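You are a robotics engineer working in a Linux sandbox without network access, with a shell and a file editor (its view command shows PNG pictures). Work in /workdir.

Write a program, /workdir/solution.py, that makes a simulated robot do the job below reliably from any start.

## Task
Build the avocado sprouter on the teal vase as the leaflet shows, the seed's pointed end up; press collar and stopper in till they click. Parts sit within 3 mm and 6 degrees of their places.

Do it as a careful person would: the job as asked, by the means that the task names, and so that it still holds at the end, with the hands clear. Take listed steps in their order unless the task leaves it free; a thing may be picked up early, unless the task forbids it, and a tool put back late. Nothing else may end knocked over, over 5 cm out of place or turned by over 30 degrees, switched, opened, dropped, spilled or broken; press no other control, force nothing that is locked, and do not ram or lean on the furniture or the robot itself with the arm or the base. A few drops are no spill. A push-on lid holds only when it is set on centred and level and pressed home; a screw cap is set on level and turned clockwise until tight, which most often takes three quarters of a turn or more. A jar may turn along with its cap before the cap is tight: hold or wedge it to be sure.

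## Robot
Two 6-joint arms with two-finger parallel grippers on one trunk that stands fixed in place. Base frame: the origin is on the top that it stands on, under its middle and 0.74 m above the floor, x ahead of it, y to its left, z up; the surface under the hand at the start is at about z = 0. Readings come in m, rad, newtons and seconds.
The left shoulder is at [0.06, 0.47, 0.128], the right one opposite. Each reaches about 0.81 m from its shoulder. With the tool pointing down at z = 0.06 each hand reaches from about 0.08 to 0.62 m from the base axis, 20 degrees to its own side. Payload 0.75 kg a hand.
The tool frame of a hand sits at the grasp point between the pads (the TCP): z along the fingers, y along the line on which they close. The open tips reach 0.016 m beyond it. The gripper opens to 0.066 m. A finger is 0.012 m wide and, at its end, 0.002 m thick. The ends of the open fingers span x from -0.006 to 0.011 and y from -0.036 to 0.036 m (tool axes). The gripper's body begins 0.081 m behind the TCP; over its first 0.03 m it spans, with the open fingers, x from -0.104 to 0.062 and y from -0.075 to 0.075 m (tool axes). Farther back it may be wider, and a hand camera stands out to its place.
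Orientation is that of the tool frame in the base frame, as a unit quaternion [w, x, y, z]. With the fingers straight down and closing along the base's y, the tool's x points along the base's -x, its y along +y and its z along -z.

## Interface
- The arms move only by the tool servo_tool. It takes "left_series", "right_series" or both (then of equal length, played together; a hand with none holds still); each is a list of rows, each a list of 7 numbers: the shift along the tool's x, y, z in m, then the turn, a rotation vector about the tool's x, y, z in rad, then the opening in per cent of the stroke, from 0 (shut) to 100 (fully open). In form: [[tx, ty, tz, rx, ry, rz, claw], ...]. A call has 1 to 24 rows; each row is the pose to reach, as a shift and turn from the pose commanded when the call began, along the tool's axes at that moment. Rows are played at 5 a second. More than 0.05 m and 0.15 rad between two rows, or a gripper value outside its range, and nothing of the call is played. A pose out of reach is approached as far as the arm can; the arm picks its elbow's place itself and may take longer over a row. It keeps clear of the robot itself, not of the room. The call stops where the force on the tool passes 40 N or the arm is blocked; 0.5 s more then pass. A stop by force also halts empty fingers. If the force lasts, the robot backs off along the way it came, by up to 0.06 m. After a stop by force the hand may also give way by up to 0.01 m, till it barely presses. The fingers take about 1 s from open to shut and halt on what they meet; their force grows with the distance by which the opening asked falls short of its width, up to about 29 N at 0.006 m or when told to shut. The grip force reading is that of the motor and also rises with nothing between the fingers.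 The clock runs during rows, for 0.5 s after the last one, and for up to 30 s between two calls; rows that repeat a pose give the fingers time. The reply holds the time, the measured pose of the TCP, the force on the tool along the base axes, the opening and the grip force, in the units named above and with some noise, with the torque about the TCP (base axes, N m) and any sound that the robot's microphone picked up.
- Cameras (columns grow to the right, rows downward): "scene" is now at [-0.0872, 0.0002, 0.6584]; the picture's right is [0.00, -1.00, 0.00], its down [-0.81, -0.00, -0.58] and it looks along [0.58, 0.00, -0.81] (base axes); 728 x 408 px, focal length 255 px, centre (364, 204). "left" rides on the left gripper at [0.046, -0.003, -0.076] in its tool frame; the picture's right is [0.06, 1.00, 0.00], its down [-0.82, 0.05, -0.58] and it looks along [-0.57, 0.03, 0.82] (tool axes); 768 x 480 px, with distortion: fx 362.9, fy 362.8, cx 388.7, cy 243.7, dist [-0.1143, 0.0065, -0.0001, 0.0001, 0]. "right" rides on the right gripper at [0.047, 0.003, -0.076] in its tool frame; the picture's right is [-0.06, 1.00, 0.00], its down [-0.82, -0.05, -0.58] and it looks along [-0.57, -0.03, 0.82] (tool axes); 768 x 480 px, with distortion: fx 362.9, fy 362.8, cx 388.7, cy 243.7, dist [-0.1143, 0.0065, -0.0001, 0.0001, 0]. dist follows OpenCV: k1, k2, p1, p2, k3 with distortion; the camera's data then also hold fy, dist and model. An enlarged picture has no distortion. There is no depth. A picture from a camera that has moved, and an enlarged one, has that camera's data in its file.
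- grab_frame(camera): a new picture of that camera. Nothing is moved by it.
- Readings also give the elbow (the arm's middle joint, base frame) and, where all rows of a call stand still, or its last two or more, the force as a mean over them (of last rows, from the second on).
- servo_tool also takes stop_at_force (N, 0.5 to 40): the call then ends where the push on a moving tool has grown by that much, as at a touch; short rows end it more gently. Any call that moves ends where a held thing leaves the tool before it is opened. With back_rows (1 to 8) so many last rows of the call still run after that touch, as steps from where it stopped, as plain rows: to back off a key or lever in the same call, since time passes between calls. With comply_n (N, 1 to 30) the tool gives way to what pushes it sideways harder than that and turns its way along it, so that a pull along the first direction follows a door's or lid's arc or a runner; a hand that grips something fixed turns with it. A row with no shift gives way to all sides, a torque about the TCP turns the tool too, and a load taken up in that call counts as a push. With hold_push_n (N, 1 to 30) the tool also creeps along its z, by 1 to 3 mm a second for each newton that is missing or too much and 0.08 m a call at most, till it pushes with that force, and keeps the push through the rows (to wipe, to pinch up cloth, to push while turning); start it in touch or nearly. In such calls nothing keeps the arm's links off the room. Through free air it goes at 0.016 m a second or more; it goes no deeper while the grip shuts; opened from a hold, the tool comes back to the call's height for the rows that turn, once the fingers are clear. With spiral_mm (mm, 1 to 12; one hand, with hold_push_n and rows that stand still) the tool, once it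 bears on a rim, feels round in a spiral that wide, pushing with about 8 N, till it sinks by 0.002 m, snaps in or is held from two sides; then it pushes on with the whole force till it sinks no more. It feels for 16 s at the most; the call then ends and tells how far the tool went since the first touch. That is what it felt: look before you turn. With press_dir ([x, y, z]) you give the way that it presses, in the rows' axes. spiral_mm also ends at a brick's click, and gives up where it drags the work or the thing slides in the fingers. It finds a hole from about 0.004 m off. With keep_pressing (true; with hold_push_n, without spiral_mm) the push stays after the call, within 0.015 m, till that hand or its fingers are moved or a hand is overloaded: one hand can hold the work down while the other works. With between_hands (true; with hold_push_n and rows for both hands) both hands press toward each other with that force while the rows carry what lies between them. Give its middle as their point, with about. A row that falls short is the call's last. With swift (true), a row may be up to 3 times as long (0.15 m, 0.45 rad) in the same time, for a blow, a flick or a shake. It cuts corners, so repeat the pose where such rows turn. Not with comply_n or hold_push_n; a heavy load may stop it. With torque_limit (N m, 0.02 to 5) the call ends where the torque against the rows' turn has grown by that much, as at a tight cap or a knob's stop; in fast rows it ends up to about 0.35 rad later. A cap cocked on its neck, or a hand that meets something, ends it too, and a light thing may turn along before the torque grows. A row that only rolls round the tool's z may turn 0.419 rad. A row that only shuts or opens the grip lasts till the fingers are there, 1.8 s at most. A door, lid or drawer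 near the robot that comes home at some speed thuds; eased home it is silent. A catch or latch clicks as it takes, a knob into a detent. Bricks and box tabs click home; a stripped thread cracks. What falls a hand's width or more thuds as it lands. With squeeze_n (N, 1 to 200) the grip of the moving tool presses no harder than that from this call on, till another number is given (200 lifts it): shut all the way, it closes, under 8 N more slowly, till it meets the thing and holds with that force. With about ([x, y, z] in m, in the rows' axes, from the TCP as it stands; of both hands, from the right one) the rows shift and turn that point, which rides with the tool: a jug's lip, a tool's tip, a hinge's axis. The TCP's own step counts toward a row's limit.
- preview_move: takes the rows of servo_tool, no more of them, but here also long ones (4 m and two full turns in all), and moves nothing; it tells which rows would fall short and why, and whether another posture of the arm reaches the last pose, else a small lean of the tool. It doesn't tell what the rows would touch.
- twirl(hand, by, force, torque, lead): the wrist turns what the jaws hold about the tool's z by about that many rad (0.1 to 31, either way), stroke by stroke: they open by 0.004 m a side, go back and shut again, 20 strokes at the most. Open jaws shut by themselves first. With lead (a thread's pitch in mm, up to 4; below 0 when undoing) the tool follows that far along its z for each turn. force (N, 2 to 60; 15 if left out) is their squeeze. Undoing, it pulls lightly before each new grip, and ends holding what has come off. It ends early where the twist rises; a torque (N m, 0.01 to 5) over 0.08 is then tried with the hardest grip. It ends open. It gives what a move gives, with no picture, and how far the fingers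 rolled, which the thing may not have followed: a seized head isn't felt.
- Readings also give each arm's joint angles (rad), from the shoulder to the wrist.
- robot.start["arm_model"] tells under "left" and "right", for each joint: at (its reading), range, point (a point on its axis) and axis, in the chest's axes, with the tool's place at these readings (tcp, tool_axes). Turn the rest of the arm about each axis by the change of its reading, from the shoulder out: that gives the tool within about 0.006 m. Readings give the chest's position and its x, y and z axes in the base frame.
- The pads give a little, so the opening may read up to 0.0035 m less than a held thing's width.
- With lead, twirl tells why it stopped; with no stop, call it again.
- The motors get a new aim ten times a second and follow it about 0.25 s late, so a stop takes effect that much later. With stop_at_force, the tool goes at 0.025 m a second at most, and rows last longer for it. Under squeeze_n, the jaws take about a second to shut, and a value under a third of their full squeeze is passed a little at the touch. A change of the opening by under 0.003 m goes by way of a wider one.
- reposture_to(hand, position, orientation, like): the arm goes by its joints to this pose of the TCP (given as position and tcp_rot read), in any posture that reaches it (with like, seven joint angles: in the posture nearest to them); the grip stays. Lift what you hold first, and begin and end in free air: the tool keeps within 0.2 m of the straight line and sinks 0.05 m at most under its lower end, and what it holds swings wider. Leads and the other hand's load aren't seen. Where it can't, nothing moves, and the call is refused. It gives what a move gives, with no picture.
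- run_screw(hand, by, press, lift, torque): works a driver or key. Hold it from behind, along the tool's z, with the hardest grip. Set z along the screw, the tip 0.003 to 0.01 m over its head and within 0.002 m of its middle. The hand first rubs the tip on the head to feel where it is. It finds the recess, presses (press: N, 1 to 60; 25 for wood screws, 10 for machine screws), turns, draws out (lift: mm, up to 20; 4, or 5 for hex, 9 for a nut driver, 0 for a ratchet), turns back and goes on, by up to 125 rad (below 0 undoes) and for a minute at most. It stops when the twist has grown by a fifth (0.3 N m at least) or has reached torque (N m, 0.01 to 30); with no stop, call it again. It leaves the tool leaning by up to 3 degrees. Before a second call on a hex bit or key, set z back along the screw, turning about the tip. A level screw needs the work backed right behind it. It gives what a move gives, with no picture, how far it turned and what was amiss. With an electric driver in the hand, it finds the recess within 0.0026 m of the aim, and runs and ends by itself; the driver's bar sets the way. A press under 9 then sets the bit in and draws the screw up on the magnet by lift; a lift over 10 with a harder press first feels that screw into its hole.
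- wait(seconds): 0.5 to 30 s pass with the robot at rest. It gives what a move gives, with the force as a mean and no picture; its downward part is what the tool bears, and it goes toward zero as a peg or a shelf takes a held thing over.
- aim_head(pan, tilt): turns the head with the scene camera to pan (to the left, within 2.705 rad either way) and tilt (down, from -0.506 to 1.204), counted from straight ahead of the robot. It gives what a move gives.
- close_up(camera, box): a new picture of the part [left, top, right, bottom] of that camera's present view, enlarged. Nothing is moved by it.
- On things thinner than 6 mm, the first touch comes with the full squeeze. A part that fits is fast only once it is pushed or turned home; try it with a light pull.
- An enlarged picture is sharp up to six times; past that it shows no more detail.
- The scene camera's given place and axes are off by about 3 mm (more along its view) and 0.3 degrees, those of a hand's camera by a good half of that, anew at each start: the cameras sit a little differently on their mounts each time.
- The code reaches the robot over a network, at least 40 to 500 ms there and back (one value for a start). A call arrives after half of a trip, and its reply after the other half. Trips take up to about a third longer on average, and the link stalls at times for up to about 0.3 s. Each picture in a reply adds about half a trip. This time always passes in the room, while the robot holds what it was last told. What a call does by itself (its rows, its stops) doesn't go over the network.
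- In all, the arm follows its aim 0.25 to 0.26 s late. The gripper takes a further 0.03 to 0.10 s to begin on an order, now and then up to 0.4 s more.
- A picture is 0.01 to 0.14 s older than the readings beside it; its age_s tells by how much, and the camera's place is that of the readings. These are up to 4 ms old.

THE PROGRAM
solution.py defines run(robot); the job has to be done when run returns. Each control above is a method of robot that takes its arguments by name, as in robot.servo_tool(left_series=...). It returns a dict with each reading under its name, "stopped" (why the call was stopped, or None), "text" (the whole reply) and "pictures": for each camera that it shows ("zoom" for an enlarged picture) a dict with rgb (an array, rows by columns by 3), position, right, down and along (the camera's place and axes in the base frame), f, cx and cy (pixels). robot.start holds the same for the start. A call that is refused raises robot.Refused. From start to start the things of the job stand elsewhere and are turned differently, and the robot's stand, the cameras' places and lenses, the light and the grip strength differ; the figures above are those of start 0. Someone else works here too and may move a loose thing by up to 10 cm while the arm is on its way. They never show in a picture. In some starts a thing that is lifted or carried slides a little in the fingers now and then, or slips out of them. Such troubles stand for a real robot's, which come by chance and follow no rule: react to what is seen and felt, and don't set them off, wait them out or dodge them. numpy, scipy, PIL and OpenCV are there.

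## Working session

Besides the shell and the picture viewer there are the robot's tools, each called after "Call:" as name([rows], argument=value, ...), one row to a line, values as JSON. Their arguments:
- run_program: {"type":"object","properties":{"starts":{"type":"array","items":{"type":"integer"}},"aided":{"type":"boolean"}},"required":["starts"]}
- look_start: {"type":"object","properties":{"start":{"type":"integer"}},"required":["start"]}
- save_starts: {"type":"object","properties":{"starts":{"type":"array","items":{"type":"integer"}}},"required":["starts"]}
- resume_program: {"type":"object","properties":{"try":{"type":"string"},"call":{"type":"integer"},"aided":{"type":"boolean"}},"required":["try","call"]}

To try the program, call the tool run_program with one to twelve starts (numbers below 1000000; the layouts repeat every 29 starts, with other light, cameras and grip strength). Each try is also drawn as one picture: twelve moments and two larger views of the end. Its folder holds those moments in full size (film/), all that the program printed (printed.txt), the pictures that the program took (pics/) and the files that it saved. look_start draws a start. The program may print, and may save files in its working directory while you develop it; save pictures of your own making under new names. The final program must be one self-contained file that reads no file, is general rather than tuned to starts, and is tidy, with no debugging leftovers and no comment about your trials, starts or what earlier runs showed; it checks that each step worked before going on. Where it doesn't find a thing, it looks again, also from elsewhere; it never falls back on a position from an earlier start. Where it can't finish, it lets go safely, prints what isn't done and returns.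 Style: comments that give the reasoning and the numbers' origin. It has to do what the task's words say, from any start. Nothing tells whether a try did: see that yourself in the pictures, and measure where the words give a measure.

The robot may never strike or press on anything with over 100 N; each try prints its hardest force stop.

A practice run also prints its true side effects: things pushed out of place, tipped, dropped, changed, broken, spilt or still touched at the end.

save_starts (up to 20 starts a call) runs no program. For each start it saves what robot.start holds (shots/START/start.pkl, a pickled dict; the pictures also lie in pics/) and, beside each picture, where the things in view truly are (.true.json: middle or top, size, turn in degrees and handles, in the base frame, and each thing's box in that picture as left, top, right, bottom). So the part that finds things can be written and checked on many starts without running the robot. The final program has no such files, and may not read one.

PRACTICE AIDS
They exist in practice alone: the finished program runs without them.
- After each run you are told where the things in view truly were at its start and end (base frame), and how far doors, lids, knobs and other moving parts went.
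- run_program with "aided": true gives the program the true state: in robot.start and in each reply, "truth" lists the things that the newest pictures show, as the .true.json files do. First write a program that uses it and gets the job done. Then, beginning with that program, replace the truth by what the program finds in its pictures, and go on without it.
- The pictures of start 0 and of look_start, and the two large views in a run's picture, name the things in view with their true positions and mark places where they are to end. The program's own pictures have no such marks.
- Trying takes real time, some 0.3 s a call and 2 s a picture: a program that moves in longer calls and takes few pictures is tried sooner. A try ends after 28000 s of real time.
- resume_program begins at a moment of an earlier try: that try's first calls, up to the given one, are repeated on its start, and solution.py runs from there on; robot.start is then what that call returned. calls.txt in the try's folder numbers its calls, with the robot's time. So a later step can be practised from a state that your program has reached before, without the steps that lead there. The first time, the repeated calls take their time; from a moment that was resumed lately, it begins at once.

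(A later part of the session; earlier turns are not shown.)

```bash
cd /workdir && sed -n 1790,2192p solution.py
```

```text
    """The best move of a part with one of these holds: to its seat or, where none serves for
    that, to a spot on the table from which one does, righting the part on the way."""

    def best(moves):
        return min(moves, key=lambda move: move.cost, default=Move(np.inf, *[None] * 4))

    def towards(target, choices):
        return best(hold._replace(target=target, cost=hold.cost
                                  + best_setting(room, hold.arm, hold.load, target)[0])
                    for hold in choices)

    def by_way_of(stop, target, extra):
        move = towards(stop, holds)
        if target and np.isfinite(move.cost):
            extra += towards(target, holds_on(room, stop)).cost
        return move._replace(cost=move.cost + extra)

    moves = [towards(seat, holds)] if seat else []
    if holds and best(moves).cost > 2.5:  # two easy moves cost about that much together
        shape = holds[0].load.shape
        stands = [Body(shape, spot) for spot in free_spots(room, shape)]
        moves += [by_way_of(stand, seat, 1) for stand in stands]
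        # No grip gives half a turn, and few give a quarter. So a part on its head, or one
        # that lies badly, is first laid down such that the next move can stand it up.
        for stand, axis in product(stands, heading(np.arange(6) * np.pi / 3)):
            if best(moves).cost > 12:
                side = Body(shape, stand.at(shape.radius) - axis * shape.height / 2, axis)
                moves.append(by_way_of(side, stand, 5))
    if not np.isfinite(best(moves).cost):
        raise Setback("no hold serves for the next part where it is")
    return best(moves)


# ------------------------------------------------------------------ the job

# Newtons beyond the arm's friction: a touch, and a press that is twice what a catch needs.
TOUCH, PRESS = 4, 16
# The fits have 0.6 to 0.8 mm of play, which the arm hits only by luck, so a part is stirred
# as it meets the rim. For each peck: how far it is aimed towards the shoulder, since the arm
# yields outwards as it pushes down, and the radius of the stir.
PECKS = np.array([(0.6, 1.1), (1.2, 1.5), (0.2, 1.9)]) * MM
CENTRED = np.array([0.6, 0.6, 1.2]) * MM
# The openings that put both fingertips on a part's top; on the collar they clear the cradle.
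SPANS = {COLLAR: 50.5 * MM, DOME: 17.5 * MM, STOPPER: 0.0}
ATTEMPTS = 12  # moves for any one part; righting and handing it over can take four


def seated(body, seat, share=0.76):
    """Whether a part is within this share of the task's 3 mm and 6 degrees; the rest is room
    for the error of measuring."""
    shift, lean = length(body.middle - seat.middle), angle_between(body.axis, UP)
    return shift < share * 3 * MM and lean < share * 6 * DEG


class Job:
    def __init__(self, robot):
        self.link = Link(robot)
        self.scout = Scout(self.link)
        self.room, self.arms = self.scout.room, self.scout.arms
        self.poise = None  # the arm that has last worked on the vase, and its tool's axes
        self.trying = None  # the hand pose of the step under way

    def carrier(self):
        return next((arm for arm in self.arms if arm.load), None)

    def clicks_due(self):
        return sum(shape in CLICKING for shape in self.room.built)

    def unlatched(self):
        """Whether a part that is in its seat still has to click."""
        return self.link.clicks < self.clicks_due()

    def clicked(self):
        """Whether the catch of the part that is being mounted has already taken."""
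        return self.link.clicks > self.clicks_due()

    # ---- measuring with the hand's camera

    def sight_load(self, arm, view):
        """Measure how the held part now sits in the fingers."""
        p, R = arm.pose
        if arm.load.shape is SEED:
            # The pads, left and right in the picture, flatten its 34 mm by 1.4 mm.
            view = view.narrowed(p + R @ PAD, 0.958)
        # It can slide along the pads and swing about the line between them.
        guess = arm.load.carried(p, R)
        slack = R * [MM, 0.5 * MM, 0.7 * MM], R * [DEG, 1.5 * DEG, DEG]
        swings = np.outer(np.arange(-30, 31, 10) * DEG, R[:, 1])
        body = refit(guess, [view], *slack, swings, plane=R.T[::2])
        # A busy background can mislead that search, so slides straight down are tried singly.
        for drop in np.arange(3 * MM, max(16 * MM, slippage(guess.shape)), 2 * MM):
            if body.score < guess.score - 0.1:
                sunk = Body(guess.shape, guess.p - drop * UP, guess.axis)
                body = max(body, fit(sunk, [view], *slack), key=score_of)
        if not arm.holding:
            raise Setback(f"the {body.shape.name} slipped out of the fingers")
        if body.score > 0.7 * FOUND:
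            arm.load = body.within(p, R)

    def look_past_load(self, arm, target):
        """A picture of the held part and of where it goes, with the part measured and masked."""
        view = arm.look_at(arm.load.carried(*arm.pose), Body(COLLAR, target.p))
        self.sight_load(arm, view)
        if not target.shape.glass:
            view.open[grown(view.covered(arm.load.carried(*arm.pose).surface()), 2)] = 0
        return view

    def sight_pile(self, member, views):
        """Find the pile, and then within its play this member of it."""
        room = self.room
        pile = refit(room.pile(), views, np.array([2, 2, 1]) * MM, 0.15 * DEG, [0 * UP],
                     room.perched())
        if pile.score < FOUND:
            raise Setback("the vase is no longer where it was")
        room.enter(pile)
        found = fit(room.bodies[member], views, np.array([0.6, 0.6, 0.2]) * MM, 0.15 * DEG, MM,
                    room.near(member, pile.p))
        room.enter(found)

    def sight_seat(self, shape, views):
        self.sight_pile(SEATS[shape][0], views)
        return self.room.seat(shape)

    def seed_fallen(self, view):
        """Nothing holds the seed, so it is checked through the glass as the dome goes on."""
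        seed = self.scout.on_pile(SEED, view)
        return seed.score < 0.7 * FOUND or not seated(seed, self.room.seat(SEED), 1.0)

    def inspect(self, arm, R):
        """Look at the next part on the vase, and count it as built if it is in its seat.
        A dome over a fallen seed is lifted off again."""
        room, self.poise = self.room, (arm, R)
        shape = PARTS[len(room.built)]
        view = arm.look_at(room.seat(shape), Body(COLLAR, room.seat(shape).at(-0.01)))
        seat, body = self.sight_seat(shape, [view]), self.scout.on_pile(shape, view)
        if body.score < FOUND:
            raise Setback(f"the {shape.name} is not on the vase")
        room.enter(body)
        if shape is DOME and self.seed_fallen(view):
            self.seize(arm, body, R)
            return False
        if shape in CLICKING:
            # Until it is pressed, a part rests on its catch, 1.2 mm high.
            home = self.clicked() or seated(body, Body(shape, seat.at(1.2 * MM)))
        else:
            home = seated(body, seat)
        if home:
            room.enter(Body(shape, np.r_[body.middle[:2], seat.p[2]]))
            room.built.append(shape)
        return home

    # ---- taking and setting parts

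    def pick(self, arm, body, R, wary):
        """Take a loose part, unless a close look shows that it needs another grip or none."""
        shape, scout, room = body.shape, self.scout, self.room
        arm.opening, self.trying = STROKE, (grip_place(body, R), R)
        scout.go(arm, arm.inverse(grip_place(body, R) - R[:, 2] * standoff(shape), R), wary)
        scout.calibration.learn(arm, arm.look())
        perched = body in room.perched()
        if not perched:
            view = arm.look_at(body)
            room.enter(scout.recognise(body, view, 12 * MM))
        elif self.inspect(arm, R) or arm.load:
            return
        found = room.bodies[shape]
        if found.score < FOUND:
            raise Setback(f"the {shape.name} is no longer where it was")
        if angle_between(found.axis, body.axis) > 25 * DEG:
            return
        self.seize(arm, found, R)
        # A part that has slid for most of the lift is too near to falling; it is taken afresh.
        if not perched and length(arm.load.p - held(shape, arm.load.axis).p) > 12 * MM:
            self.lower(arm, found.p, arm.pose[1])
            self.let_go(arm, arm.pose[1])

    def seize(self, arm, body, R):
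        """Grip the part below the hand, with the tool's axes near R, and lift it clear."""
        shape, room = body.shape, self.room
        # The pads close square to the part's axis, however it leans or lies.
        R = swing(R[:, 1], unit(R[:, 1] - body.axis * (body.axis @ R[:, 1]))) @ R
        p = grip_place(body, R)
        near = p - 0.6 * R[:, 2] * standoff(shape)
        arm.opening = jaws_for(shape)
        arm.glide(near, R)
        arm.settle(arm.tip((near, R)), R, 2 * MM)
        arm.glide(p + 1.5 * MM * UP, R, 0.025)
        arm.settle(arm.tip((p, R)), R, 0.8 * MM)
        arm.grip(0.0)
        if not -6 * MM < arm.width - 2 * shape.radius < 2 * MM:
            arm.grip(jaws_for(shape))
            raise Setback(f"the fingers did not close on the {shape.name}")
        arm.load = room.bodies.pop(shape).within(*arm.pose)
        arm.load.p[1] -= arm.load.middle[1]  # closing centres it
        arm.glide(arm.pose[0] + (lift_over(room, body) + 20 * MM) * UP, R)
        self.sight_load(arm, arm.look_at(arm.load.carried(*arm.pose)))

    @staticmethod
    def aim_for(arm, target, R):
        """The hand's pose, near the axes R, that brings the held part to the target."""
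        if angle_between(R @ arm.load.axis, target.axis) > 10 * DEG:
            raise Slid(f"the {target.shape.name} has swung in the fingers")
        R = swing(R @ arm.load.axis, target.axis) @ R
        return target.p - R @ arm.load.p, R

    def lower(self, arm, goal, R, stir=0.0, push=TOUCH, clicks=1):
        """Bring the tip down to goal in short steps that keep it centred, or until it meets
        that push or so many more catches click. Gives the height that is left."""
        clicks += self.link.clicks
        friction, lead, height = arm.force[2], arm.aim - arm.read, np.inf
        for _ in range(20):
            miss = goal - arm.tip()
            if height + miss[2] > MM:  # still sinking freely
                friction, lead = min(arm.force[2], friction + 2), arm.aim - arm.read
            height = -miss[2]
            met = arm.force[2] > max(friction, 2) + push
            if height < 0.7 * MM or met or self.link.clicks >= clicks:
                break
            arm.nudge(np.r_[0.5 * miss[:2], -np.clip(height, 1.2 * MM, 3 * MM)], R, stir)
        # Left pressing, the hand would jump down as the fingers open.
        if arm.force[2] > friction + 1.5:
            arm.play([arm.read + lead] * 2)
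        return height

    def let_go(self, arm, R):
        shape = arm.load.shape
        self.room.enter(arm.load.carried(*arm.pose))
        arm.load = None
        arm.grip(jaws_for(shape))
        arm.glide(arm.pose[0] - R[:, 2] * standoff(shape), R, 0.03)

    def set_down(self, arm, target, wary):
        """Put the held part on the table."""
        R = best_setting(self.room, arm, arm.load, target)[1]
        p, R = self.trying = self.aim_for(arm, target, R)
        self.scout.go(arm, arm.inverse(p + UP * (20 * MM + slippage(target.shape)), R), wary)
        self.look_past_load(arm, target)
        p, R = self.aim_for(arm, target, R)
        arm.glide(p + 5 * MM * UP, R, 0.025)
        self.lower(arm, target.p, R)
        self.let_go(arm, R)

    def peck(self, arm, seat, R, inward, stir):
        """One try at bringing the held part into its seat. Tells whether it is in."""
        bias = -inward * heading(arm.joints[0])
        if seat.shape is SEED:  # its bowl is wide and does not centre it
            self.lower(arm, seat.at(4 * MM), R)
            seat = self.sight_seat(SEED, [self.look_past_load(arm, seat)])
            arm.settle(seat.at(2 * MM) + bias, R, CENTRED)
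            left = self.lower(arm, seat.p, R)
            return left < 1.5 * MM and length((arm.tip() - seat.p)[:2]) < 1.2 * MM
        mouth = seat.at(plug_depth(seat.shape)) + bias
        arm.settle(mouth + 2 * MM * UP, R, CENTRED)
        # A part that has only met the chamfer stops within 2 mm of the rim.
        left = self.lower(arm, mouth - 4.2 * MM * UP, R, stir)
        if left > 1.2 * MM or self.clicked():
            return self.clicked()
        # Pressed through the grip, a catch is levered open again, so the part stops short of it.
        self.lower(arm, np.r_[arm.tip()[:2], seat.p[2] + 1.5 * MM * (seat.shape in CLICKING)], R)
        return self.clicked() or (arm.tip() - seat.p)[2] < 3.5 * MM

    def mount(self, arm, seat):
        """Put the held part in its seat, and see whether it has stayed there."""
        shape, room = seat.shape, self.room
        p, R = self.trying = self.aim_for(arm, seat, best_setting(room, arm, arm.load, seat)[1])
        rise, depth = lift_over(room, seat), plug_depth(shape)
        # The hand first stands where the camera has the whole rim in view beside the part.
        hover = p + UP * (rise + 15 * MM + slippage(shape))
        aside = np.clip((seat.at(depth) - hover) @ R[:, 0] - 0.022, -0.035, 0.035)
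        postures = arm.inverse(hover + np.outer([aside, aside / 2, 0], R[:, 0] * [1, 1, 0]), R)
        self.scout.go(arm, [*postures[room.admits(arm, postures, 8 * MM)], postures[-1]][0])
        overview = self.look_past_load(arm, seat)
        seat = self.sight_seat(shape, [overview])
        p, R = self.aim_for(arm, seat, R)
        arm.glide(p + UP * (rise + 10 * MM), R)
        arm.settle(seat.at(rise + 10 * MM), R, 2.5 * MM)
        # From this posture the elbow and wrist alone bring the part home, upright.
        entry = arm.flexed(arm.inverse(p, R), UP * (depth + 5 * MM))
        if arm.tilt(entry, R) > MOST_TILT:
            entry = arm.inverse(p + UP * (depth + 5 * MM), R)
        arm.glide(*arm.forward(entry), 0.025)
        for inward, stir in PECKS:
            arm.settle(seat.at(depth + 5 * MM), R, 3 * MM)
            view = self.look_past_load(arm, seat)
            seat = self.sight_seat(shape, [overview, view])
            if fallen := shape is DOME and self.seed_fallen(view):
                break
            R = self.aim_for(arm, seat, R)[1]
            if self.peck(arm, seat, R, inward, stir):
                self.let_go(arm, R)
                self.inspect(arm, R)
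                return
        arm.glide(arm.pose[0] + UP * (rise + 10 * MM), R, 0.025)
        if fallen:
            room.built.pop()
            raise Setback("the seed has fallen over")
        room.shunned.append(self.trying)

    def press(self):
        """Press on the pile with the fingertips until its catches have clicked."""
        room, (arm, R) = self.room, self.poise
        shape = [shape for shape in room.built if shape in SPANS][-1]
        tip = min(FINGER[:2] @ R.T, key=lambda corner: corner[2])
        summit = room.where(room.built[-1]).at(room.built[-1].height)
        self.scout.go(arm, arm.inverse(summit + 18 * MM * UP - tip, R))
        self.sight_pile(shape, [arm.look_at(room.bodies[shape], Body(COLLAR, summit - 0.03 * UP))])
        p = room.bodies[shape].at(shape.height) - tip
        arm.grip(SPANS[shape])
        arm.glide(p + 8 * MM * UP, R, 0.025)
        top = arm.tip((p, R))
        arm.settle(top + 5 * MM * UP, R, 1.5 * CENTRED)
        self.lower(arm, top - 4 * MM * UP, R, 0.0, PRESS, self.clicks_due() - self.link.clicks)
        arm.glide(summit + 25 * MM * UP - tip, R, 0.025)

    # ---- the order of work

    def advance(self, wary):
        """One move of the next part towards its seat."""
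        room, shape, arm = self.room, PARTS[len(self.room.built)], self.carrier()
        if arm is None:
            self.stand_clear()
            if wary:
                self.scout.confirm()
            body = room.where(shape)
            move = plan_move(room, holds_on(room, body), room.seat(shape))
            arm = move.arm
            self.pick(arm, body, move.R, wary)
        if arm.load:
            self.deliver(arm, room.seat(shape) if arm.load.shape is shape else None, wary)

    def deliver(self, arm, seat, wary):
        """Bring the held part to the seat, or to the table if there is none or the hold is bad."""
        target = plan_move(self.room, [Move(0, arm, None, arm.load, None)], seat).target
        if target is seat:
            self.mount(arm, seat)
        else:
            self.set_down(arm, target, wary)

    def stand_clear(self):
        for arm in self.arms:
            self.scout.park(arm)

    def regroup(self):
        """After a setback: both arms out of the way, and a fresh look at everything."""
        if arm := self.carrier():
            arm.grip(0.0)
            if not arm.holding:
                arm.load = None
        self.stand_clear()
        self.scout.survey()
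        self.scout.look_round()

    def complete(self):
        """The last look, with the hands clear."""
        self.stand_clear()
        view = self.scout.zoom_on(self.room.pile())
        self.sight_pile(VASE, [view])
        self.scout.take_stock(view)
        return len(self.room.built) == len(PARTS)

    def build(self):
        """Work until all is done or one step has failed too often; gives the last setback."""
        room, attempts, upset, trouble = self.room, Counter(), False, None
        while max(attempts.values(), default=0) < ATTEMPTS:
            stage = len(room.built), self.unlatched()
            attempts[stage] += 1
            self.trying = None
            try:
                if not any(arm.calibrated for arm in self.arms):
                    self.scout.begin()
                elif upset:
                    self.regroup()
                upset = False
                if self.unlatched() and attempts[stage] <= 5 and not self.carrier():
                    self.press()
                elif len(room.built) < len(PARTS):
                    self.advance(wary=attempts[stage] < ATTEMPTS - 3)
                elif self.complete():
                    return None
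            except Setback as setback:
                upset, trouble = not isinstance(setback, Slid), setback
                if upset and self.trying:
                    room.shunned.append(self.trying)
        return trouble

    def wind_up(self, trouble):
        """Put down whatever is still held, clear the hands away and tell what is not done."""
        for _ in range(3):
            with suppress(Setback):
                if (arm := self.carrier()) and arm.holding:
                    self.deliver(arm, None, False)
                self.stand_clear()
        undone = [f"the {shape.name} is not in its place" for shape in PARTS[len(self.room.built):]]
        if self.unlatched():
            undone.append("a catch has not clicked")
        if trouble:
            undone.append(f"last setback: {trouble}")
        print("Not done: " + "; ".join(undone) if undone else "The sprouter is built.")


def run(robot):
    job = Job(robot)
    job.wind_up(job.build())
```

View /tmp/end_062.png

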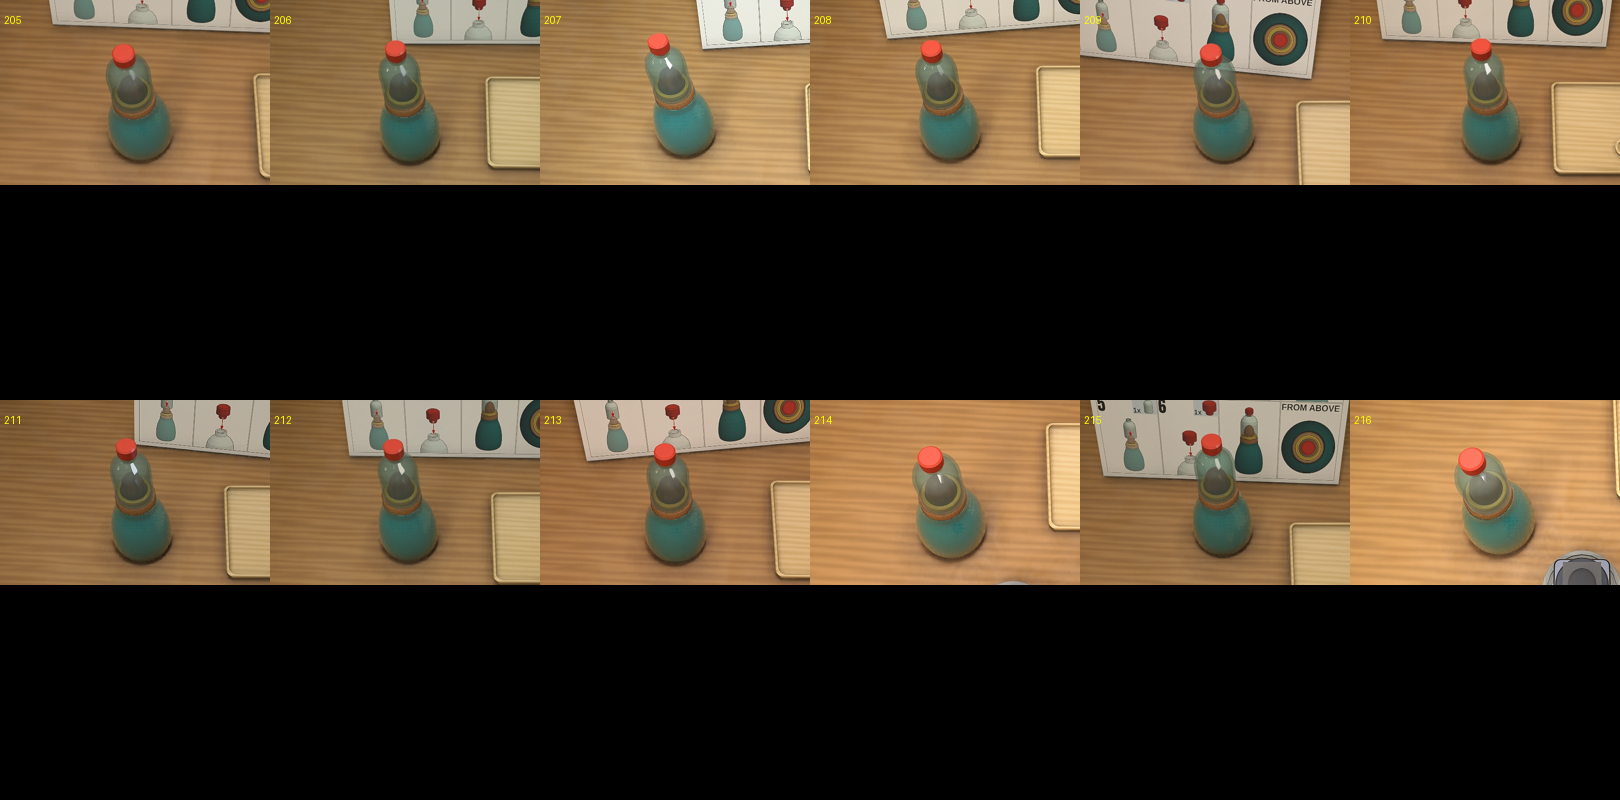

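```bash
cd /workdir && cat before.py && python3 before.py 062 205:110 211:116 213:51 213:273 216:55 216:254
```

```text
import sys,glob
from PIL import Image, ImageDraw
run=sys.argv[1]
rows=[]
for a in sys.argv[2:]:
    n,c=a.split(':'); d=f'runs/{run}_start{n}'
    calls=[l.split() for l in open(d+'/calls.txt')]
    pc=[int(x[0]) for x in calls if x[3] in('close_up','grab_frame')]
    pics=sorted(glob.glob(d+'/pics/*.png'))[3:]
    assert len(pc)==len(pics),(len(pc),len(pics))
    k=pc.index(int(c))
    rows.append([(f'{n} call {pc[i]}',pics[i]) for i in (k-5,k-4,k-3,k-2,k-1)])
W=Image.new('RGB',(5*380,len(rows)*235))
for r,row in enumerate(rows):
    for q,(t,p) in enumerate(row):
        im=Image.open(p).convert('RGB'); im.thumbnail((378,233)); ImageDraw.Draw(im).text((4,4),t,fill='yellow'); W.paste(im,(q*380,r*235))
W.save('/tmp/before.png')
```

View /tmp/before.png

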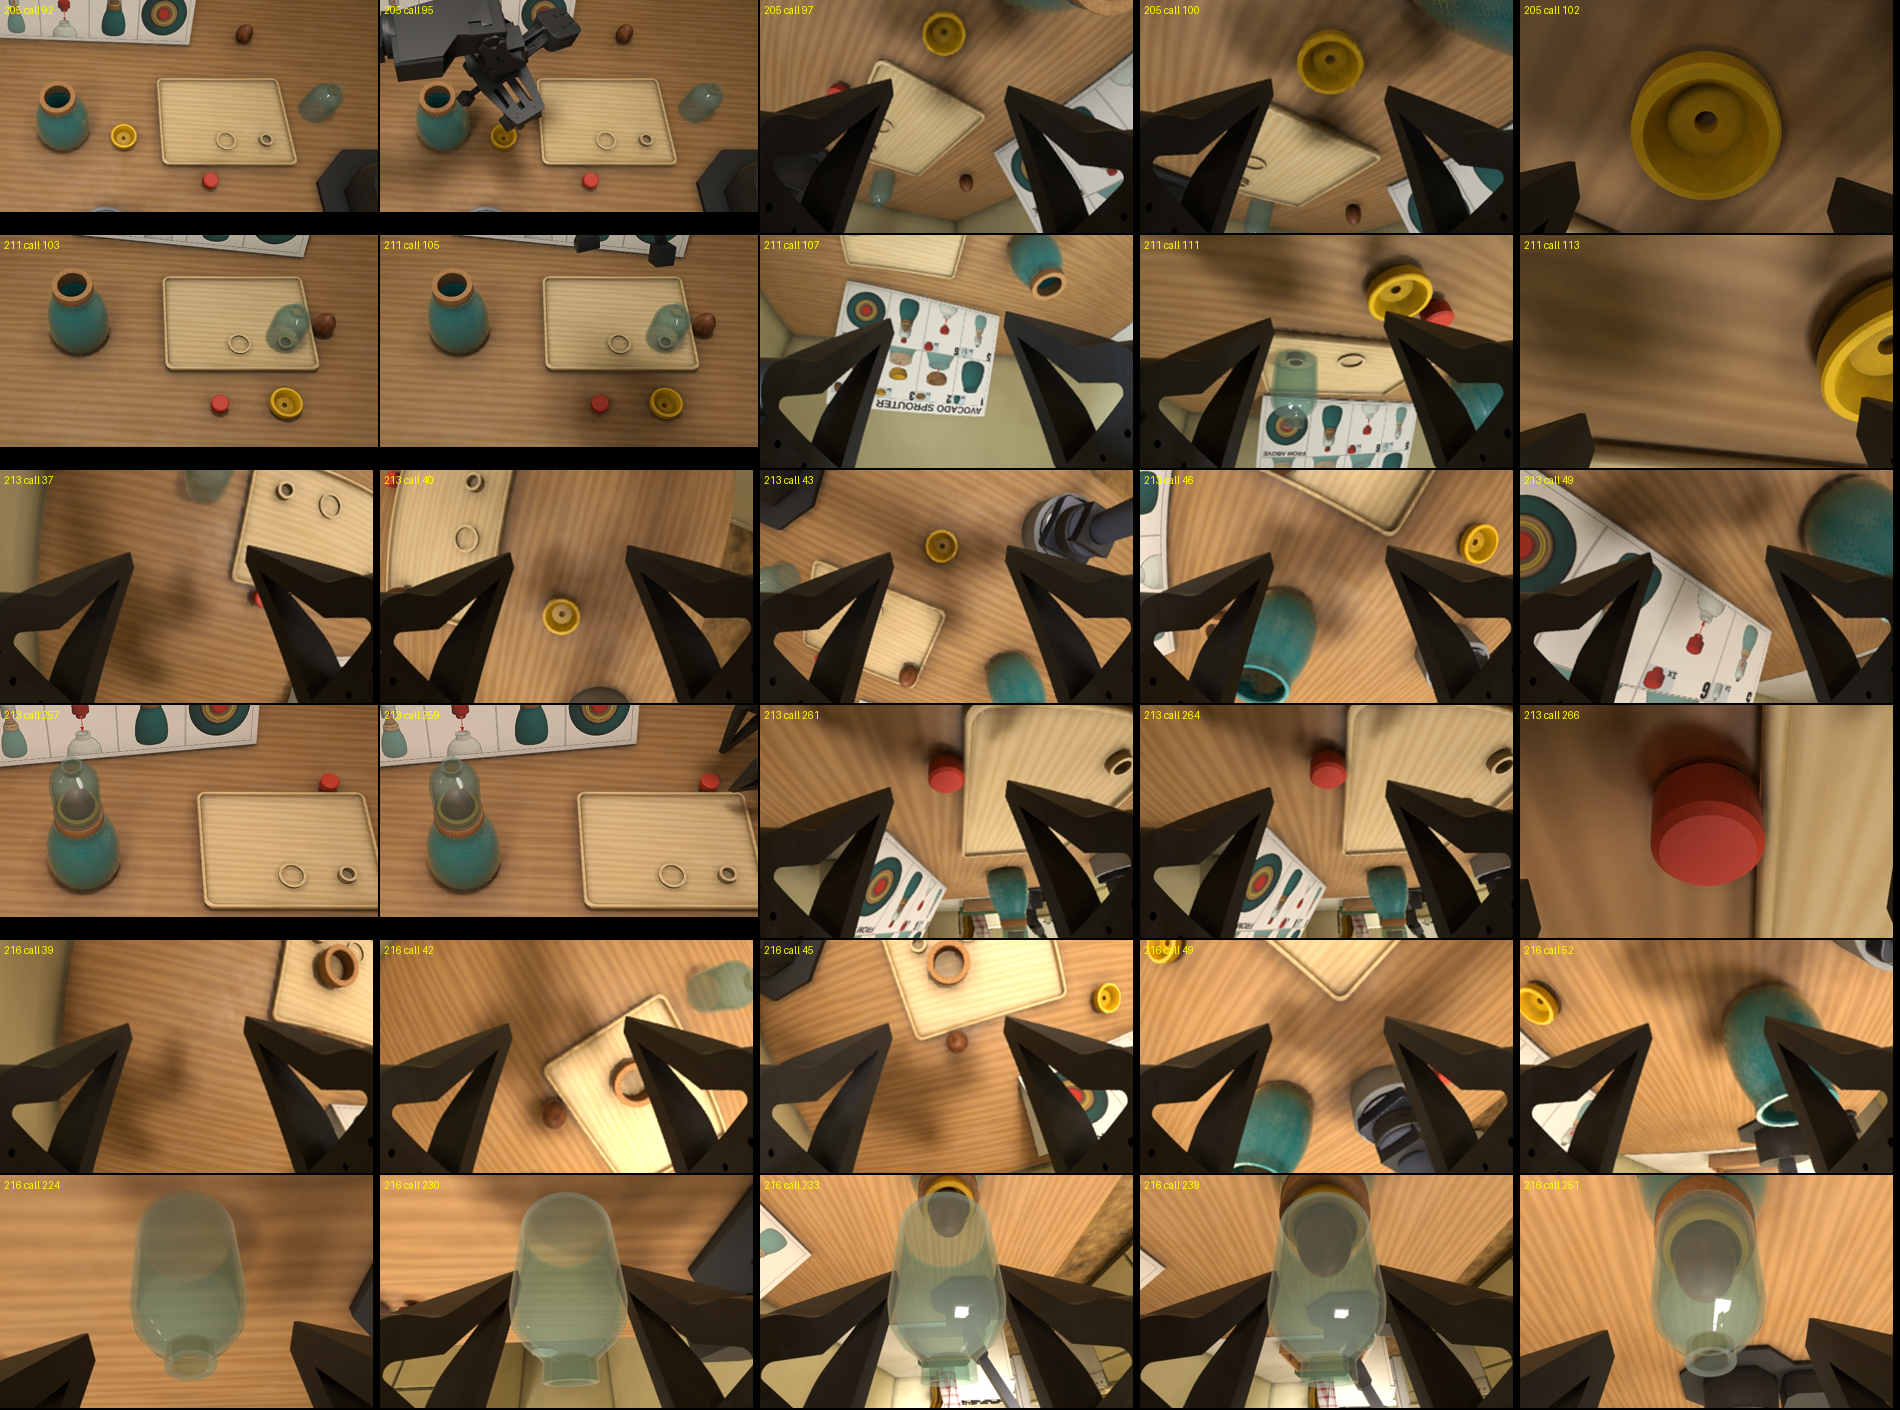

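```bash
cd /workdir && sed -n 100,112p runs/062_start205/calls.txt | cut -c1-220; echo; sed -n 264,300p runs/062_start213/calls.txt | cut -c1-220; echo; sed -n 250,270p runs/062_start216/calls.txt | cut -c1-200; cat after.py; cat dev/tail.py; cat dev/re.py; cat dev/resume.txt
```

```text
100 213.5 s grab_frame
101 216.7 s wait
102 217.0 s close_up
103 220.0 s servo_tool
104 222.6 s servo_tool
105 223.8 s servo_tool
106 225.9 s servo_tool
107 228.1 s servo_tool
108 233.9 s servo_tool
109 235.7 s servo_tool
110 236.0 s close_up
111 236.4 s close_up
112 236.8 s close_up

264 454.3 s grab_frame
265 457.4 s wait
266 457.6 s close_up
267 460.3 s servo_tool
268 462.8 s servo_tool
269 463.9 s servo_tool
270 469.9 s servo_tool
271 472.3 s servo_tool
272 477.4 s servo_tool
273 477.6 s close_up
274 477.8 s close_up
275 478.1 s close_up
276 478.4 s close_up
277 478.6 s close_up
278 478.9 s close_up
279 482.0 s close_up
280 483.8 s close_up
281 484.8 s close_up
282 490.8 s servo_tool
283 491.0 s close_up
284 492.3 s wait
285 492.5 s grab_frame
286 494.9 s servo_tool
287 496.1 s wait
288 496.2 s grab_frame
289 499.5 s wait
290 499.7 s close_up
291 502.4 s servo_tool
292 503.5 s servo_tool
293 506.0 s servo_tool
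294 507.1 s servo_tool
295 508.1 s servo_tool
296 509.2 s servo_tool
297 510.7 s servo_tool
298 513.0 s servo_tool
299 514.2 s wait
300 514.4 s close_up

250 409.8 s wait
251 409.8 s close_up
252 417.4 s servo_tool
253 418.9 s servo_tool
254 419.0 s close_up
255 446.8 s close_up
256 446.9 s close_up
257 447.0 s close_up
258 447.1 s close_up
259 447.2 s close_up
260 447.3 s close_up
261 449.9 s close_up
262 451.6 s close_up
263 452.5 s close_up
264 480.4 s servo_tool
265 485.7 s servo_tool
266 488.7 s servo_tool
267 488.9 s close_up
268 490.0 s wait
269 490.0 s grab_frame
270 495.6 s servo_tool
import sys,glob
from PIL import Image, ImageDraw
d=f'runs/{sys.argv[1]}_start{sys.argv[2]}'; a,b=map(int,sys.argv[3:5])
calls=[l.split() for l in open(d+'/calls.txt')]
pc=[int(x[0]) for x in calls if x[3] in('close_up','grab_frame')]
pics=sorted(glob.glob(d+'/pics/*.png'))[3:]
sel=[(c,p) for c,p in zip(pc,pics) if a<=c<=b]
W=Image.new('RGB',(5*380,(len(sel)+4)//5*235))
for q,(c,p) in enumerate(sel):
    im=Image.open(p).convert('RGB'); im.thumbnail((378,233)); ImageDraw.Draw(im).text((4,4),f'call {c}',fill='yellow'); W.paste(im,(q%5*380,q//5*235))
W.save('/tmp/after.png')


import pickle, time
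CALLS=[0]; TRUTH={}; QUIET=[False]; SPY=[None]
TN={'vase':'sprouting vase','collar':'cork collar','cradle':'seed cradle','seed':'avocado seed','dome':'glass dome','stopper':'vent stopper'}
np.set_printoptions(suppress=True,linewidth=200)
def log(*a,**k):
    with open('log.txt','a') as f: print(*a,file=f,**k)
def note(*a):
    print(f'[{CALLS[0]}]',*a); log(f'[{CALLS[0]}]',*a)
def pack(v):
    if not isinstance(v,View): return v
    d={k:x for k,x in v.__dict__.items() if k not in('log','cells')}
    d['rgb']=np.uint8(v.rgb) if v.rgb.dtype==np.uint8 else np.float16(v.rgb); d['open']=np.uint8(v.open); return d
def keep(*a):
    with open('keep.pkl','ab') as f: pickle.dump([pack(x) for x in a],f)
class Spy:
    def __init__(self,r): SPY[0]=self; self.r=r; self.start=r.start; self.Refused=r.Refused; keep('start',{k:v for k,v in r.start.items()})
    def __getattr__(self,n):
        def f(**k):
            CALLS[0]+=1; out=getattr(self.r,n)(**k)
            if out.get('pictures'): TRUTH.clear()
            for t in out.get('truth',[]) or []: TRUTH[t['name']]=t
            if out.get('heard') or out.get('stopped'): note('   heard',out.get('heard'),'stopped',out.get('stopped'))
            if 'short' in out.get('text',''): note([l for l in out['text'].split('\n') if 'short' in l])
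            for l in out.get('text','').split('\n'):
                if not l.startswith(('clock','left_','right_','chest','head','taken','hardest','stops so','stopped in','heard')) and 'joints allow' not in l and 'of its own' not in l and 'short' not in l: note('   TEXT',l)
            if 'right_elbow' in out: log('     q',CALLS[0],out['left_joint angles'],out['right_joint angles'],out['right_elbow'])
            return out
        return f
def truth(b):
    t=TRUTH.get(TN[b.shape.name]); me=f"mine {np.round(b.middle/MM,1)} {angle_between(b.axis,UP)/DEG:.1f}"
    return '| '+me if t is None else f"| true {t['centre']} tilt {t['tilt']} "+me
def show(v,bodies,tag):
    im=(255*(v.rgb[...,::-1]/255.)**.7).astype(np.uint8).copy()
    im[cv2.Canny(np.uint8(v.open*255),50,100)>0]=(255,0,255)
    for b in bodies:
        for u in v.project(b.edges(v)[0]): cv2.circle(im,tuple(int(x) for x in u*16),18,(0,255,0),-1,cv2.LINE_AA,4)
    cv2.imwrite(f'dbg_{CALLS[0]:03d}_{tag}.jpg',im)
    room=SPY[0].job.room; B=lambda b:('pile' if isinstance(b.shape,Pile) else b.shape.name,b.p,b.axis,b.score)
    d=pack(v); d['rgb']=cv2.imencode('.png',d['rgb'])[1]; d['open']=cv2.imencode('.png',d['open'])[1]
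    pickle.dump((d,[B(b) for b in bodies],[B(b) for b in room.bodies.values()],len(room.built),dict(TRUTH)),open(f'dbg_{CALLS[0]:03d}_{tag}.pkl','wb'))
import os
def snapshot(job):
    G={id(v):k for k,v in Job.__init__.__globals__.items() if isinstance(v,Shape) or isinstance(v,type) and v.__module__==Job.__module__}
    class P(pickle.Pickler):
        def persistent_id(s,o):
            if id(o) in G: return ('g',G[id(o)])
            if isinstance(o,Spy): return ('robot',0)
            if isinstance(o,np.ndarray) and o.size>200000:
                n=f'big_{id(o)}.npy'
                if not os.path.exists(n): np.save(n,o)
                return ('f',n)
    with open(f'state_{CALLS[0]}.pkl','wb') as f: P(f).dump(job)
def restore(robot):
    d,c=open('/workdir/dev/resume.txt').read().split(); CALLS[0]=int(c)
    class U(pickle.Unpickler):
        def persistent_load(s,p): return Job.__init__.__globals__[p[1]] if p[0]=='g' else robot if p[0]=='robot' else np.load(f'/workdir/runs/{d}/{p[1]}')
    job=U(open(f'/workdir/runs/{d}/state_{c}.pkl','rb')).load()
    for a in job.arms: a.play([a.aim])
    return job

def run(robot):
    robot=Spy(robot); job=restore(robot); robot.job=job
    job.wind_up(job.build())
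059_start60 281
```

```bash
cd /workdir && sed -n 1120,1400p solution.py
```

```text
    + [(51, 0, -84, 14), (-80, 0, -122, 33), (-45, 0, -135, 18)]
    + [(0, 0, z, 36) for z in (-130, -165, -200)]) * MM


def box_gap(local, half):
    """Signed distance to a box about the origin, in any number of dimensions."""
    beyond = np.abs(local) - half
    return length(np.maximum(beyond, 0)) + np.minimum(beyond.max(-1), 0)


def drum_gap(points, foot, axis, radius, height):
    along = (points - foot) @ axis
    out = length(points - foot - along[..., None] * axis)
    return box_gap(np.stack([out, along - height / 2], -1), [radius, height / 2])


def rod_gap(points, start, end, radius):
    share = np.clip((points - start) @ (end - start) / length(end - start) ** 2, 0, 1)
    return length(points - start - share[..., None] * (end - start)) - radius


def finger_balls(opening):
    """Points along the edges of both fingers, closest at the tips, and their carriages."""
    shares = np.array([0, 0.08, 0.17, 0.3, 0.45, 0.62, 0.8, 1])[:, None, None]
    points = (FINGER[:4] + shares * (FINGER[4:8] - FINGER[:4])).reshape(-1, 3)
    balls = np.r_[np.c_[points, np.zeros(len(points))],
                  np.array([(-10, 10, -65, 17), (15, 10, -65, 17)]) * MM] + [0, opening / 2, 0, 0]
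    return np.r_[balls, balls * [1, -1, 1, 1]]


def body_balls(body):
    """Points round a body's foot, waist and top."""
    ring = heading(np.arange(8) * np.pi / 4) @ swing(UP, body.axis).T * body.shape.radius
    points = np.concatenate([ring + body.at(share * body.shape.height) for share in (0, 0.5, 1)])
    return np.c_[points, np.zeros(len(points))]


class Room:
    """What is known to stand on the table, and how near an arm comes to it."""

    def __init__(self, arms):
        self.arms = arms
        self.bodies = {}  # by shape; a held part is its arm's load instead
        self.built = []  # the parts that are on the vase
        self.tray = None  # its middle and its axes
        self.leaflet = None  # the middle of its front edge and its axes
        self.shunned = []  # hand poses from which a step has failed

    def enter(self, body):
        """Note where a part is or, for a pile, all of its members."""
        if isinstance(body.shape, Pile):
            for shape, member in body.shape.members.items():
                self.bodies[shape] = Body(shape, body.at(member.p[2]))
        else:
            self.bodies[body.shape] = body

    def where(self, shape):
        if shape not in self.bodies:
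            raise Setback(f"the {shape.name} was not found")
        return self.bodies[shape]

    def pile(self):
        return Body(Pile(self.built), self.where(VASE).p * [1, 1, 0])

    def seat(self, shape):
        """The part in its place."""
        support, height = SEATS[shape]
        return Body(shape, self.where(support).at(height))

    def loose(self):
        """The parts that lie about, in the leaflet's order."""
        return [self.bodies[shape] for shape in PARTS[len(self.built):] if shape in self.bodies]

    def perched(self):
        """Those of them that are on the vase without being in their seats."""
        return [body for body in self.loose() if body.middle[2] > VASE.height - 0.02]

    def loads(self):
        return [arm.load.carried(*arm.pose) for arm in self.arms if arm.load]

    def lacks(self, shape):
        return shape not in [*self.bodies, *(load.shape for load in self.loads())]

    def near(self, shape, point):
        """The other things that could hide a part at this point."""
        return [body for body in self.bodies.values()
                if body.shape is not shape and length(body.middle - point) < 0.25]

    def beyond_tray(self, points):
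        if self.tray is None:
            return 1 + 0 * points[..., 2]
        return box_gap(((points - self.tray[0]) @ self.tray[1])[..., :2], TRAY_HALF)

    def floor(self, points):
        """The height of what a part at these points stands on."""
        return TRAY_FLOOR * (self.beyond_tray(points) < 0)

    def gaps(self, points, skip=(), stray=0.0):
        """Distance from points to the nearest thing other than the table and the arms' links."""
        gaps = [WALL_AHEAD - points[..., 0], points[..., 1] - WALL_RIGHT,
                drum_gap(points, POLE[0], UP, POLE_FOOT, 0.035), rod_gap(points, *POLE, 0.035)]
        for arm in self.arms:
            foot = arm.shoulder * [1, 1, 0]
            gaps += [drum_gap(points, foot, UP, ARM_FOOT, 0.012),
                     drum_gap(points, foot, UP, 0.075, 0.15)]
        for shape, body in self.bodies.items():
            if shape not in skip:
                gaps += [drum_gap(points, body.at(low), body.axis, radius, high - low)
                         for radius, low, high in shape.drums]
            if stray:
                gaps.append(drum_gap(points, body.middle * [1, 1, 0], UP, shape.radius + stray,
                                     body.surface()[:, 2].max() - 15 * MM))
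        across_rim = np.stack([self.beyond_tray(points) + TRAY_WALL / 2, points[..., 2]], -1)
        gaps.append(box_gap(across_rim, [TRAY_WALL / 2, TRAY_RIM]))
        if self.leaflet is not None:
            local = (points - self.leaflet[0]) @ self.leaflet[1]
            gaps.append(np.maximum(
                local @ [-np.sin(LEAFLET_SLOPE), 0, np.cos(LEAFLET_SLOPE)],
                box_gap(local - [LEAFLET_DEPTH / 2, 0, 0],
                        [LEAFLET_DEPTH / 2, LEAFLET_WIDTH / 2, LEAFLET_TOP])))
        return np.min(gaps, 0)

    @staticmethod
    def balls(arm, q, opening, load=None):
        """For each row of true joints, the middles of balls that hold arm, hand and load,
        and their radii."""
        # The fingers are placed to a millimetre; the rest is given 6 mm more.
        in_hand = np.concatenate([finger_balls(opening), GRIPPER + [0, 0, 0, 6 * MM]]
                                 + ([body_balls(load)] if load else []))
        joints, axes, tool = arm.frames(q)
        hand = joints[..., 3:, :] + in_hand[:, :3] @ np.swapaxes(tool, -1, -2)
        shares = np.linspace(0.2, 1, 6)[:, None]
        links = [joints[..., i:i + 1, :] * (1 - shares) + joints[..., i + 1:i + 2, :] * shares
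                 for i in (0, 1)]
        # The upper arm's lower half stands over its own foot and can meet nothing.
        # Its top is crooked; the crook stands out behind the elbow and is 15 cm wide.
        crook = arm.shoulder + (about_z(q[..., :1]) @ about_y(q[..., 1:2]))[..., 2] * arm.links[0]
        corners = [middle + axes[..., 1:2, :] * [[-0.055], [0.055]]
                   for middle in (crook, joints[..., 1:2, :])]
        points = np.concatenate([hand, links[0][..., 3:, :], links[1], *corners], -2)
        return points, np.r_[in_hand[:, 3], [0.045] * 9, [0.025] * 4]

    def ball_gaps(self, arm, q, opening, load=None, skip=(), stray=0.0):
        points, radii = self.balls(arm, q, opening, load)
        gaps = np.minimum(self.gaps(points, skip, stray), points[..., 2] - self.floor(points))
        for other in self.arms:
            if other is not arm:
                joints = other.frames(other.joints)[0]
                for start, end, radius in zip(joints, joints[1:], (0.05, 0.05, 0.11)):
                    gaps = np.minimum(gaps, rod_gap(points, start, end, radius))
        return gaps - radii

    def clearance(self, arm, q, stray=0.0):
        """The least gap round the arm and its hand as that now is. With stray, things may
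        have been moved by that much, and the load may have slid."""
        load = arm.load
        if load and stray:
            load = Body(load.shape, load.p + [0, 0, slippage(load.shape)], load.axis)
        return self.ball_gaps(arm, q, max(arm.opening, arm.width), load, (), stray).min(-1)

    def admits(self, arm, q, margin):
        return (arm.leeway(q) > 0) & (self.clearance(arm, q) > margin)

    @staticmethod
    def guard_gap(arm, q):
        """How far the hand is from the zones round its arm's foot and the mast's, which the
        robot keeps it out of. They go by the readings, and are mapped to about a centimetre
        with preview_move."""
        p, R = arm.nominal.forward(arm.read_joints(q))
        balls = np.r_[finger_balls(STROKE), GRIPPER]
        points = p[..., None, :] + balls[:, :3] @ np.swapaxes(R, -1, -2)
        return (np.minimum(drum_gap(points, arm.nominal.shoulder * [1, 1, 0], UP, 0.108, 0.095),
                           drum_gap(points, POLE[0], UP, 0.05, 0.066)) - balls[:, 3]).min(-1)

    def shafts(self, arm, q):
        """Clear straight ways up from q, of several lengths. Where there are not 10 cm to
        rise, they go back along the fingers or aslant."""
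        (p, R), runs = arm.forward(q), []
        for way in (UP, -R[:, 2], *(UP + 0.6 * heading(np.arange(6) * np.pi / 3))):
            path = np.r_[[q], arm.inverse(p + np.outer(np.arange(1, 26) * 0.01, way), R)]
            gaps, leeway = self.clearance(arm, path), arm.leeway(path)
            # Close to a thing or to a joint's end, a shaft only has to come no closer.
            clear = (gaps > min(gaps[0] - MM, 5 * MM)) & (leeway > min(leeway[0] - 0.01, 0))
            runs.append(path[:np.cumprod(clear).sum()])
        run = max(runs, key=lambda run: min(len(run), 10))
        return [run[:count] for count in np.unique(np.minimum([1, 3, 6, 10, 14, 19, 26], len(run)))]

    def route(self, arm, goal):
        """The shortest clear way found to the true joints goal, and its speed. Its first leg
        goes up and across, if need be drawn in, and its second comes down."""
        ways, downs = [], self.shafts(arm, goal)
        for up in self.shafts(arm, arm.joints):
            for down in downs:
                a, b = up[-1], down[-1]
                high = [np.r_[q[0], PARKED[1:5], (a[5] + b[5]) / 2] for q in (a, b)]
                arches = [[(a + b) / 2 + [0, -lift, fold, 0, 0, 0]]
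                          for lift, fold in ((0, 0), (0.1, 0), (0.25, 0), (0.25, 0.25), (0.5, 0.4))]
                ways += [(up, np.array([a, *vias, b]), down[::-1])
                         for vias in (*arches, [np.mean(high, 0)], high) if arm.leeway(vias[0]) > 0]

        def effort(way):
            """The way's length; a load is best carried low, from where a fall does least harm."""
            p = arm.forward(np.r_[way[0][:1], way[1], way[2][-1:]])[0]
            return length(np.diff(p, axis=0)) @ (1 + bool(arm.load) * 10 * (p[1:, 2] + p[:-1, 2]))

        ways.sort(key=effort)
        # Where it can, the arm passes over all places that a thing may have been moved to.
        # At speed the soft joints cut corners by up to 2 cm.
        for stray, margin, speed in ((STRAY, 25 * MM, 0.15), (0, 25 * MM, 0.15),
                                     (0, 12 * MM, 0.06)):
            for up, across, down in ways:
                ends = self.clearance(arm, across[[0, -1]], stray)
                if ends.min() < 0:
                    continue
                path = between(across, 0.03)
                run = np.r_[0, np.cumsum(length(np.diff(arm.forward(path)[0], axis=0)))]
                ramps = np.minimum(ends[0] + 0.3 * run, ends[1] + 0.3 * (run[-1] - run))
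                if (self.clearance(arm, path, stray) > np.minimum(margin, ramps - MM)).all():
                    return np.r_[up, across], down, speed
        raise Setback(f"no clear way for the {arm.side} arm")


# ------------------------------------------------------------------ finding things from above

# Lowest and highest tint of each thing against the wood's. Cork has the wood's own tint.
TINTS = {VASE: [(-9, -1.0), (-0.52, 0.2)], CRADLE: [(-0.2, 0.42), (0.2, 9)],
         SEED: [(0.11, -0.2), (0.42, 0.6)], DOME: [(-0.5, -0.45), (-0.18, -0.04)],
         STOPPER: [(0.46, -0.7), (9, 0.5)], "paper": [(-0.42, -0.75), (-0.12, -0.22)]}


def tinted(view, thing):
    tint, bright = tints(view)
    low, high = TINTS[thing]
    mask = np.uint8(bright & ((tint - view.wood > low) & (tint - view.wood < high)).all(2))
    # Where two colours meet, a seam of two or three pixels has the tints in between.
    return cv2.morphologyEx(mask, cv2.MORPH_OPEN, disc(2)) > 0


def stitch(views):
    """Pictures from one eye as a single one that looks straight down, a pixel to the
    millimetre of table. In it every level circle or rectangle keeps its form."""
    cells, total, weight = level_grid(MAP_LOW, MAP_COUNT, MM), 0, 0
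    for view in views:
        pixels = view.project(cells)
        inside = cv2.distanceTransform(np.uint8(view.open), cv2.DIST_L1, 3)
        share = sample(inside, pixels)[..., None] ** 2
        total, weight = total + share * sample(np.float32(view.rgb), pixels), weight + share
    eye = views[0].p
    row, column = (eye[:2] - MAP_LOW) / MM + 0.5
    plan = View({"rgb": total / np.maximum(weight, 1e-6), "position": eye, "right": [0, 1, 0],
                 "down": [1, 0, 0], "along": -UP, "f": eye[2] / MM, "cx": column, "cy": row})
    plan.open *= weight[..., 0] > 1
    plan.cells = cells
    return plan


def off_robot(plan, arms):
    """The part of the plan that the mast and the parked arms leave free."""
    x, y = plan.cells[..., 0], plan.cells[..., 1]
    free = (plan.open > 0) & (x > -0.062) & (np.hypot(np.maximum(x, 0), y) > POLE_FOOT + 4 * MM)
    for arm in arms:
        inward = np.maximum((arm.shoulder[1] - y) * np.sign(arm.shoulder[1]), 0)
        free &= np.hypot(np.maximum(x - arm.shoulder[0], 0), inward) > ARM_FOOT + 5 * MM
    return free


def find_leaflet(plan, free):
    """The middle of the front edge of the largest sheet of paper, and the sheet's axes."""
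    count, labels, stats, _ = cv2.connectedComponentsWithStats(
        np.uint8(grown(tinted(plan, "paper") & free, 4)))
    best = 1 + np.argmax(stats[1:, cv2.CC_STAT_AREA]) if count > 1 else 0
    if not best or stats[best, cv2.CC_STAT_AREA] < 12000:  # twice the dome's, which is as pale
        return None
    # Only what lies in long runs counts, so a dome in front of the sheet is not taken for it.
    points = plan.cells[::2, ::2][labels[::2, ::2] == best]
    best = (0, 0, 0)
    for angle in np.arange(-30, 30, 0.5) * DEG:
        counts = np.bincount(np.int32(points @ heading(angle) / (4 * MM)) + 100, minlength=9)
        jumps = counts[2:] - counts[:-2]
        best = max(best, (jumps.max(), angle, (np.argmax(jumps) - 98.5) * 4 * MM))
    R = about_z(best[1])
```

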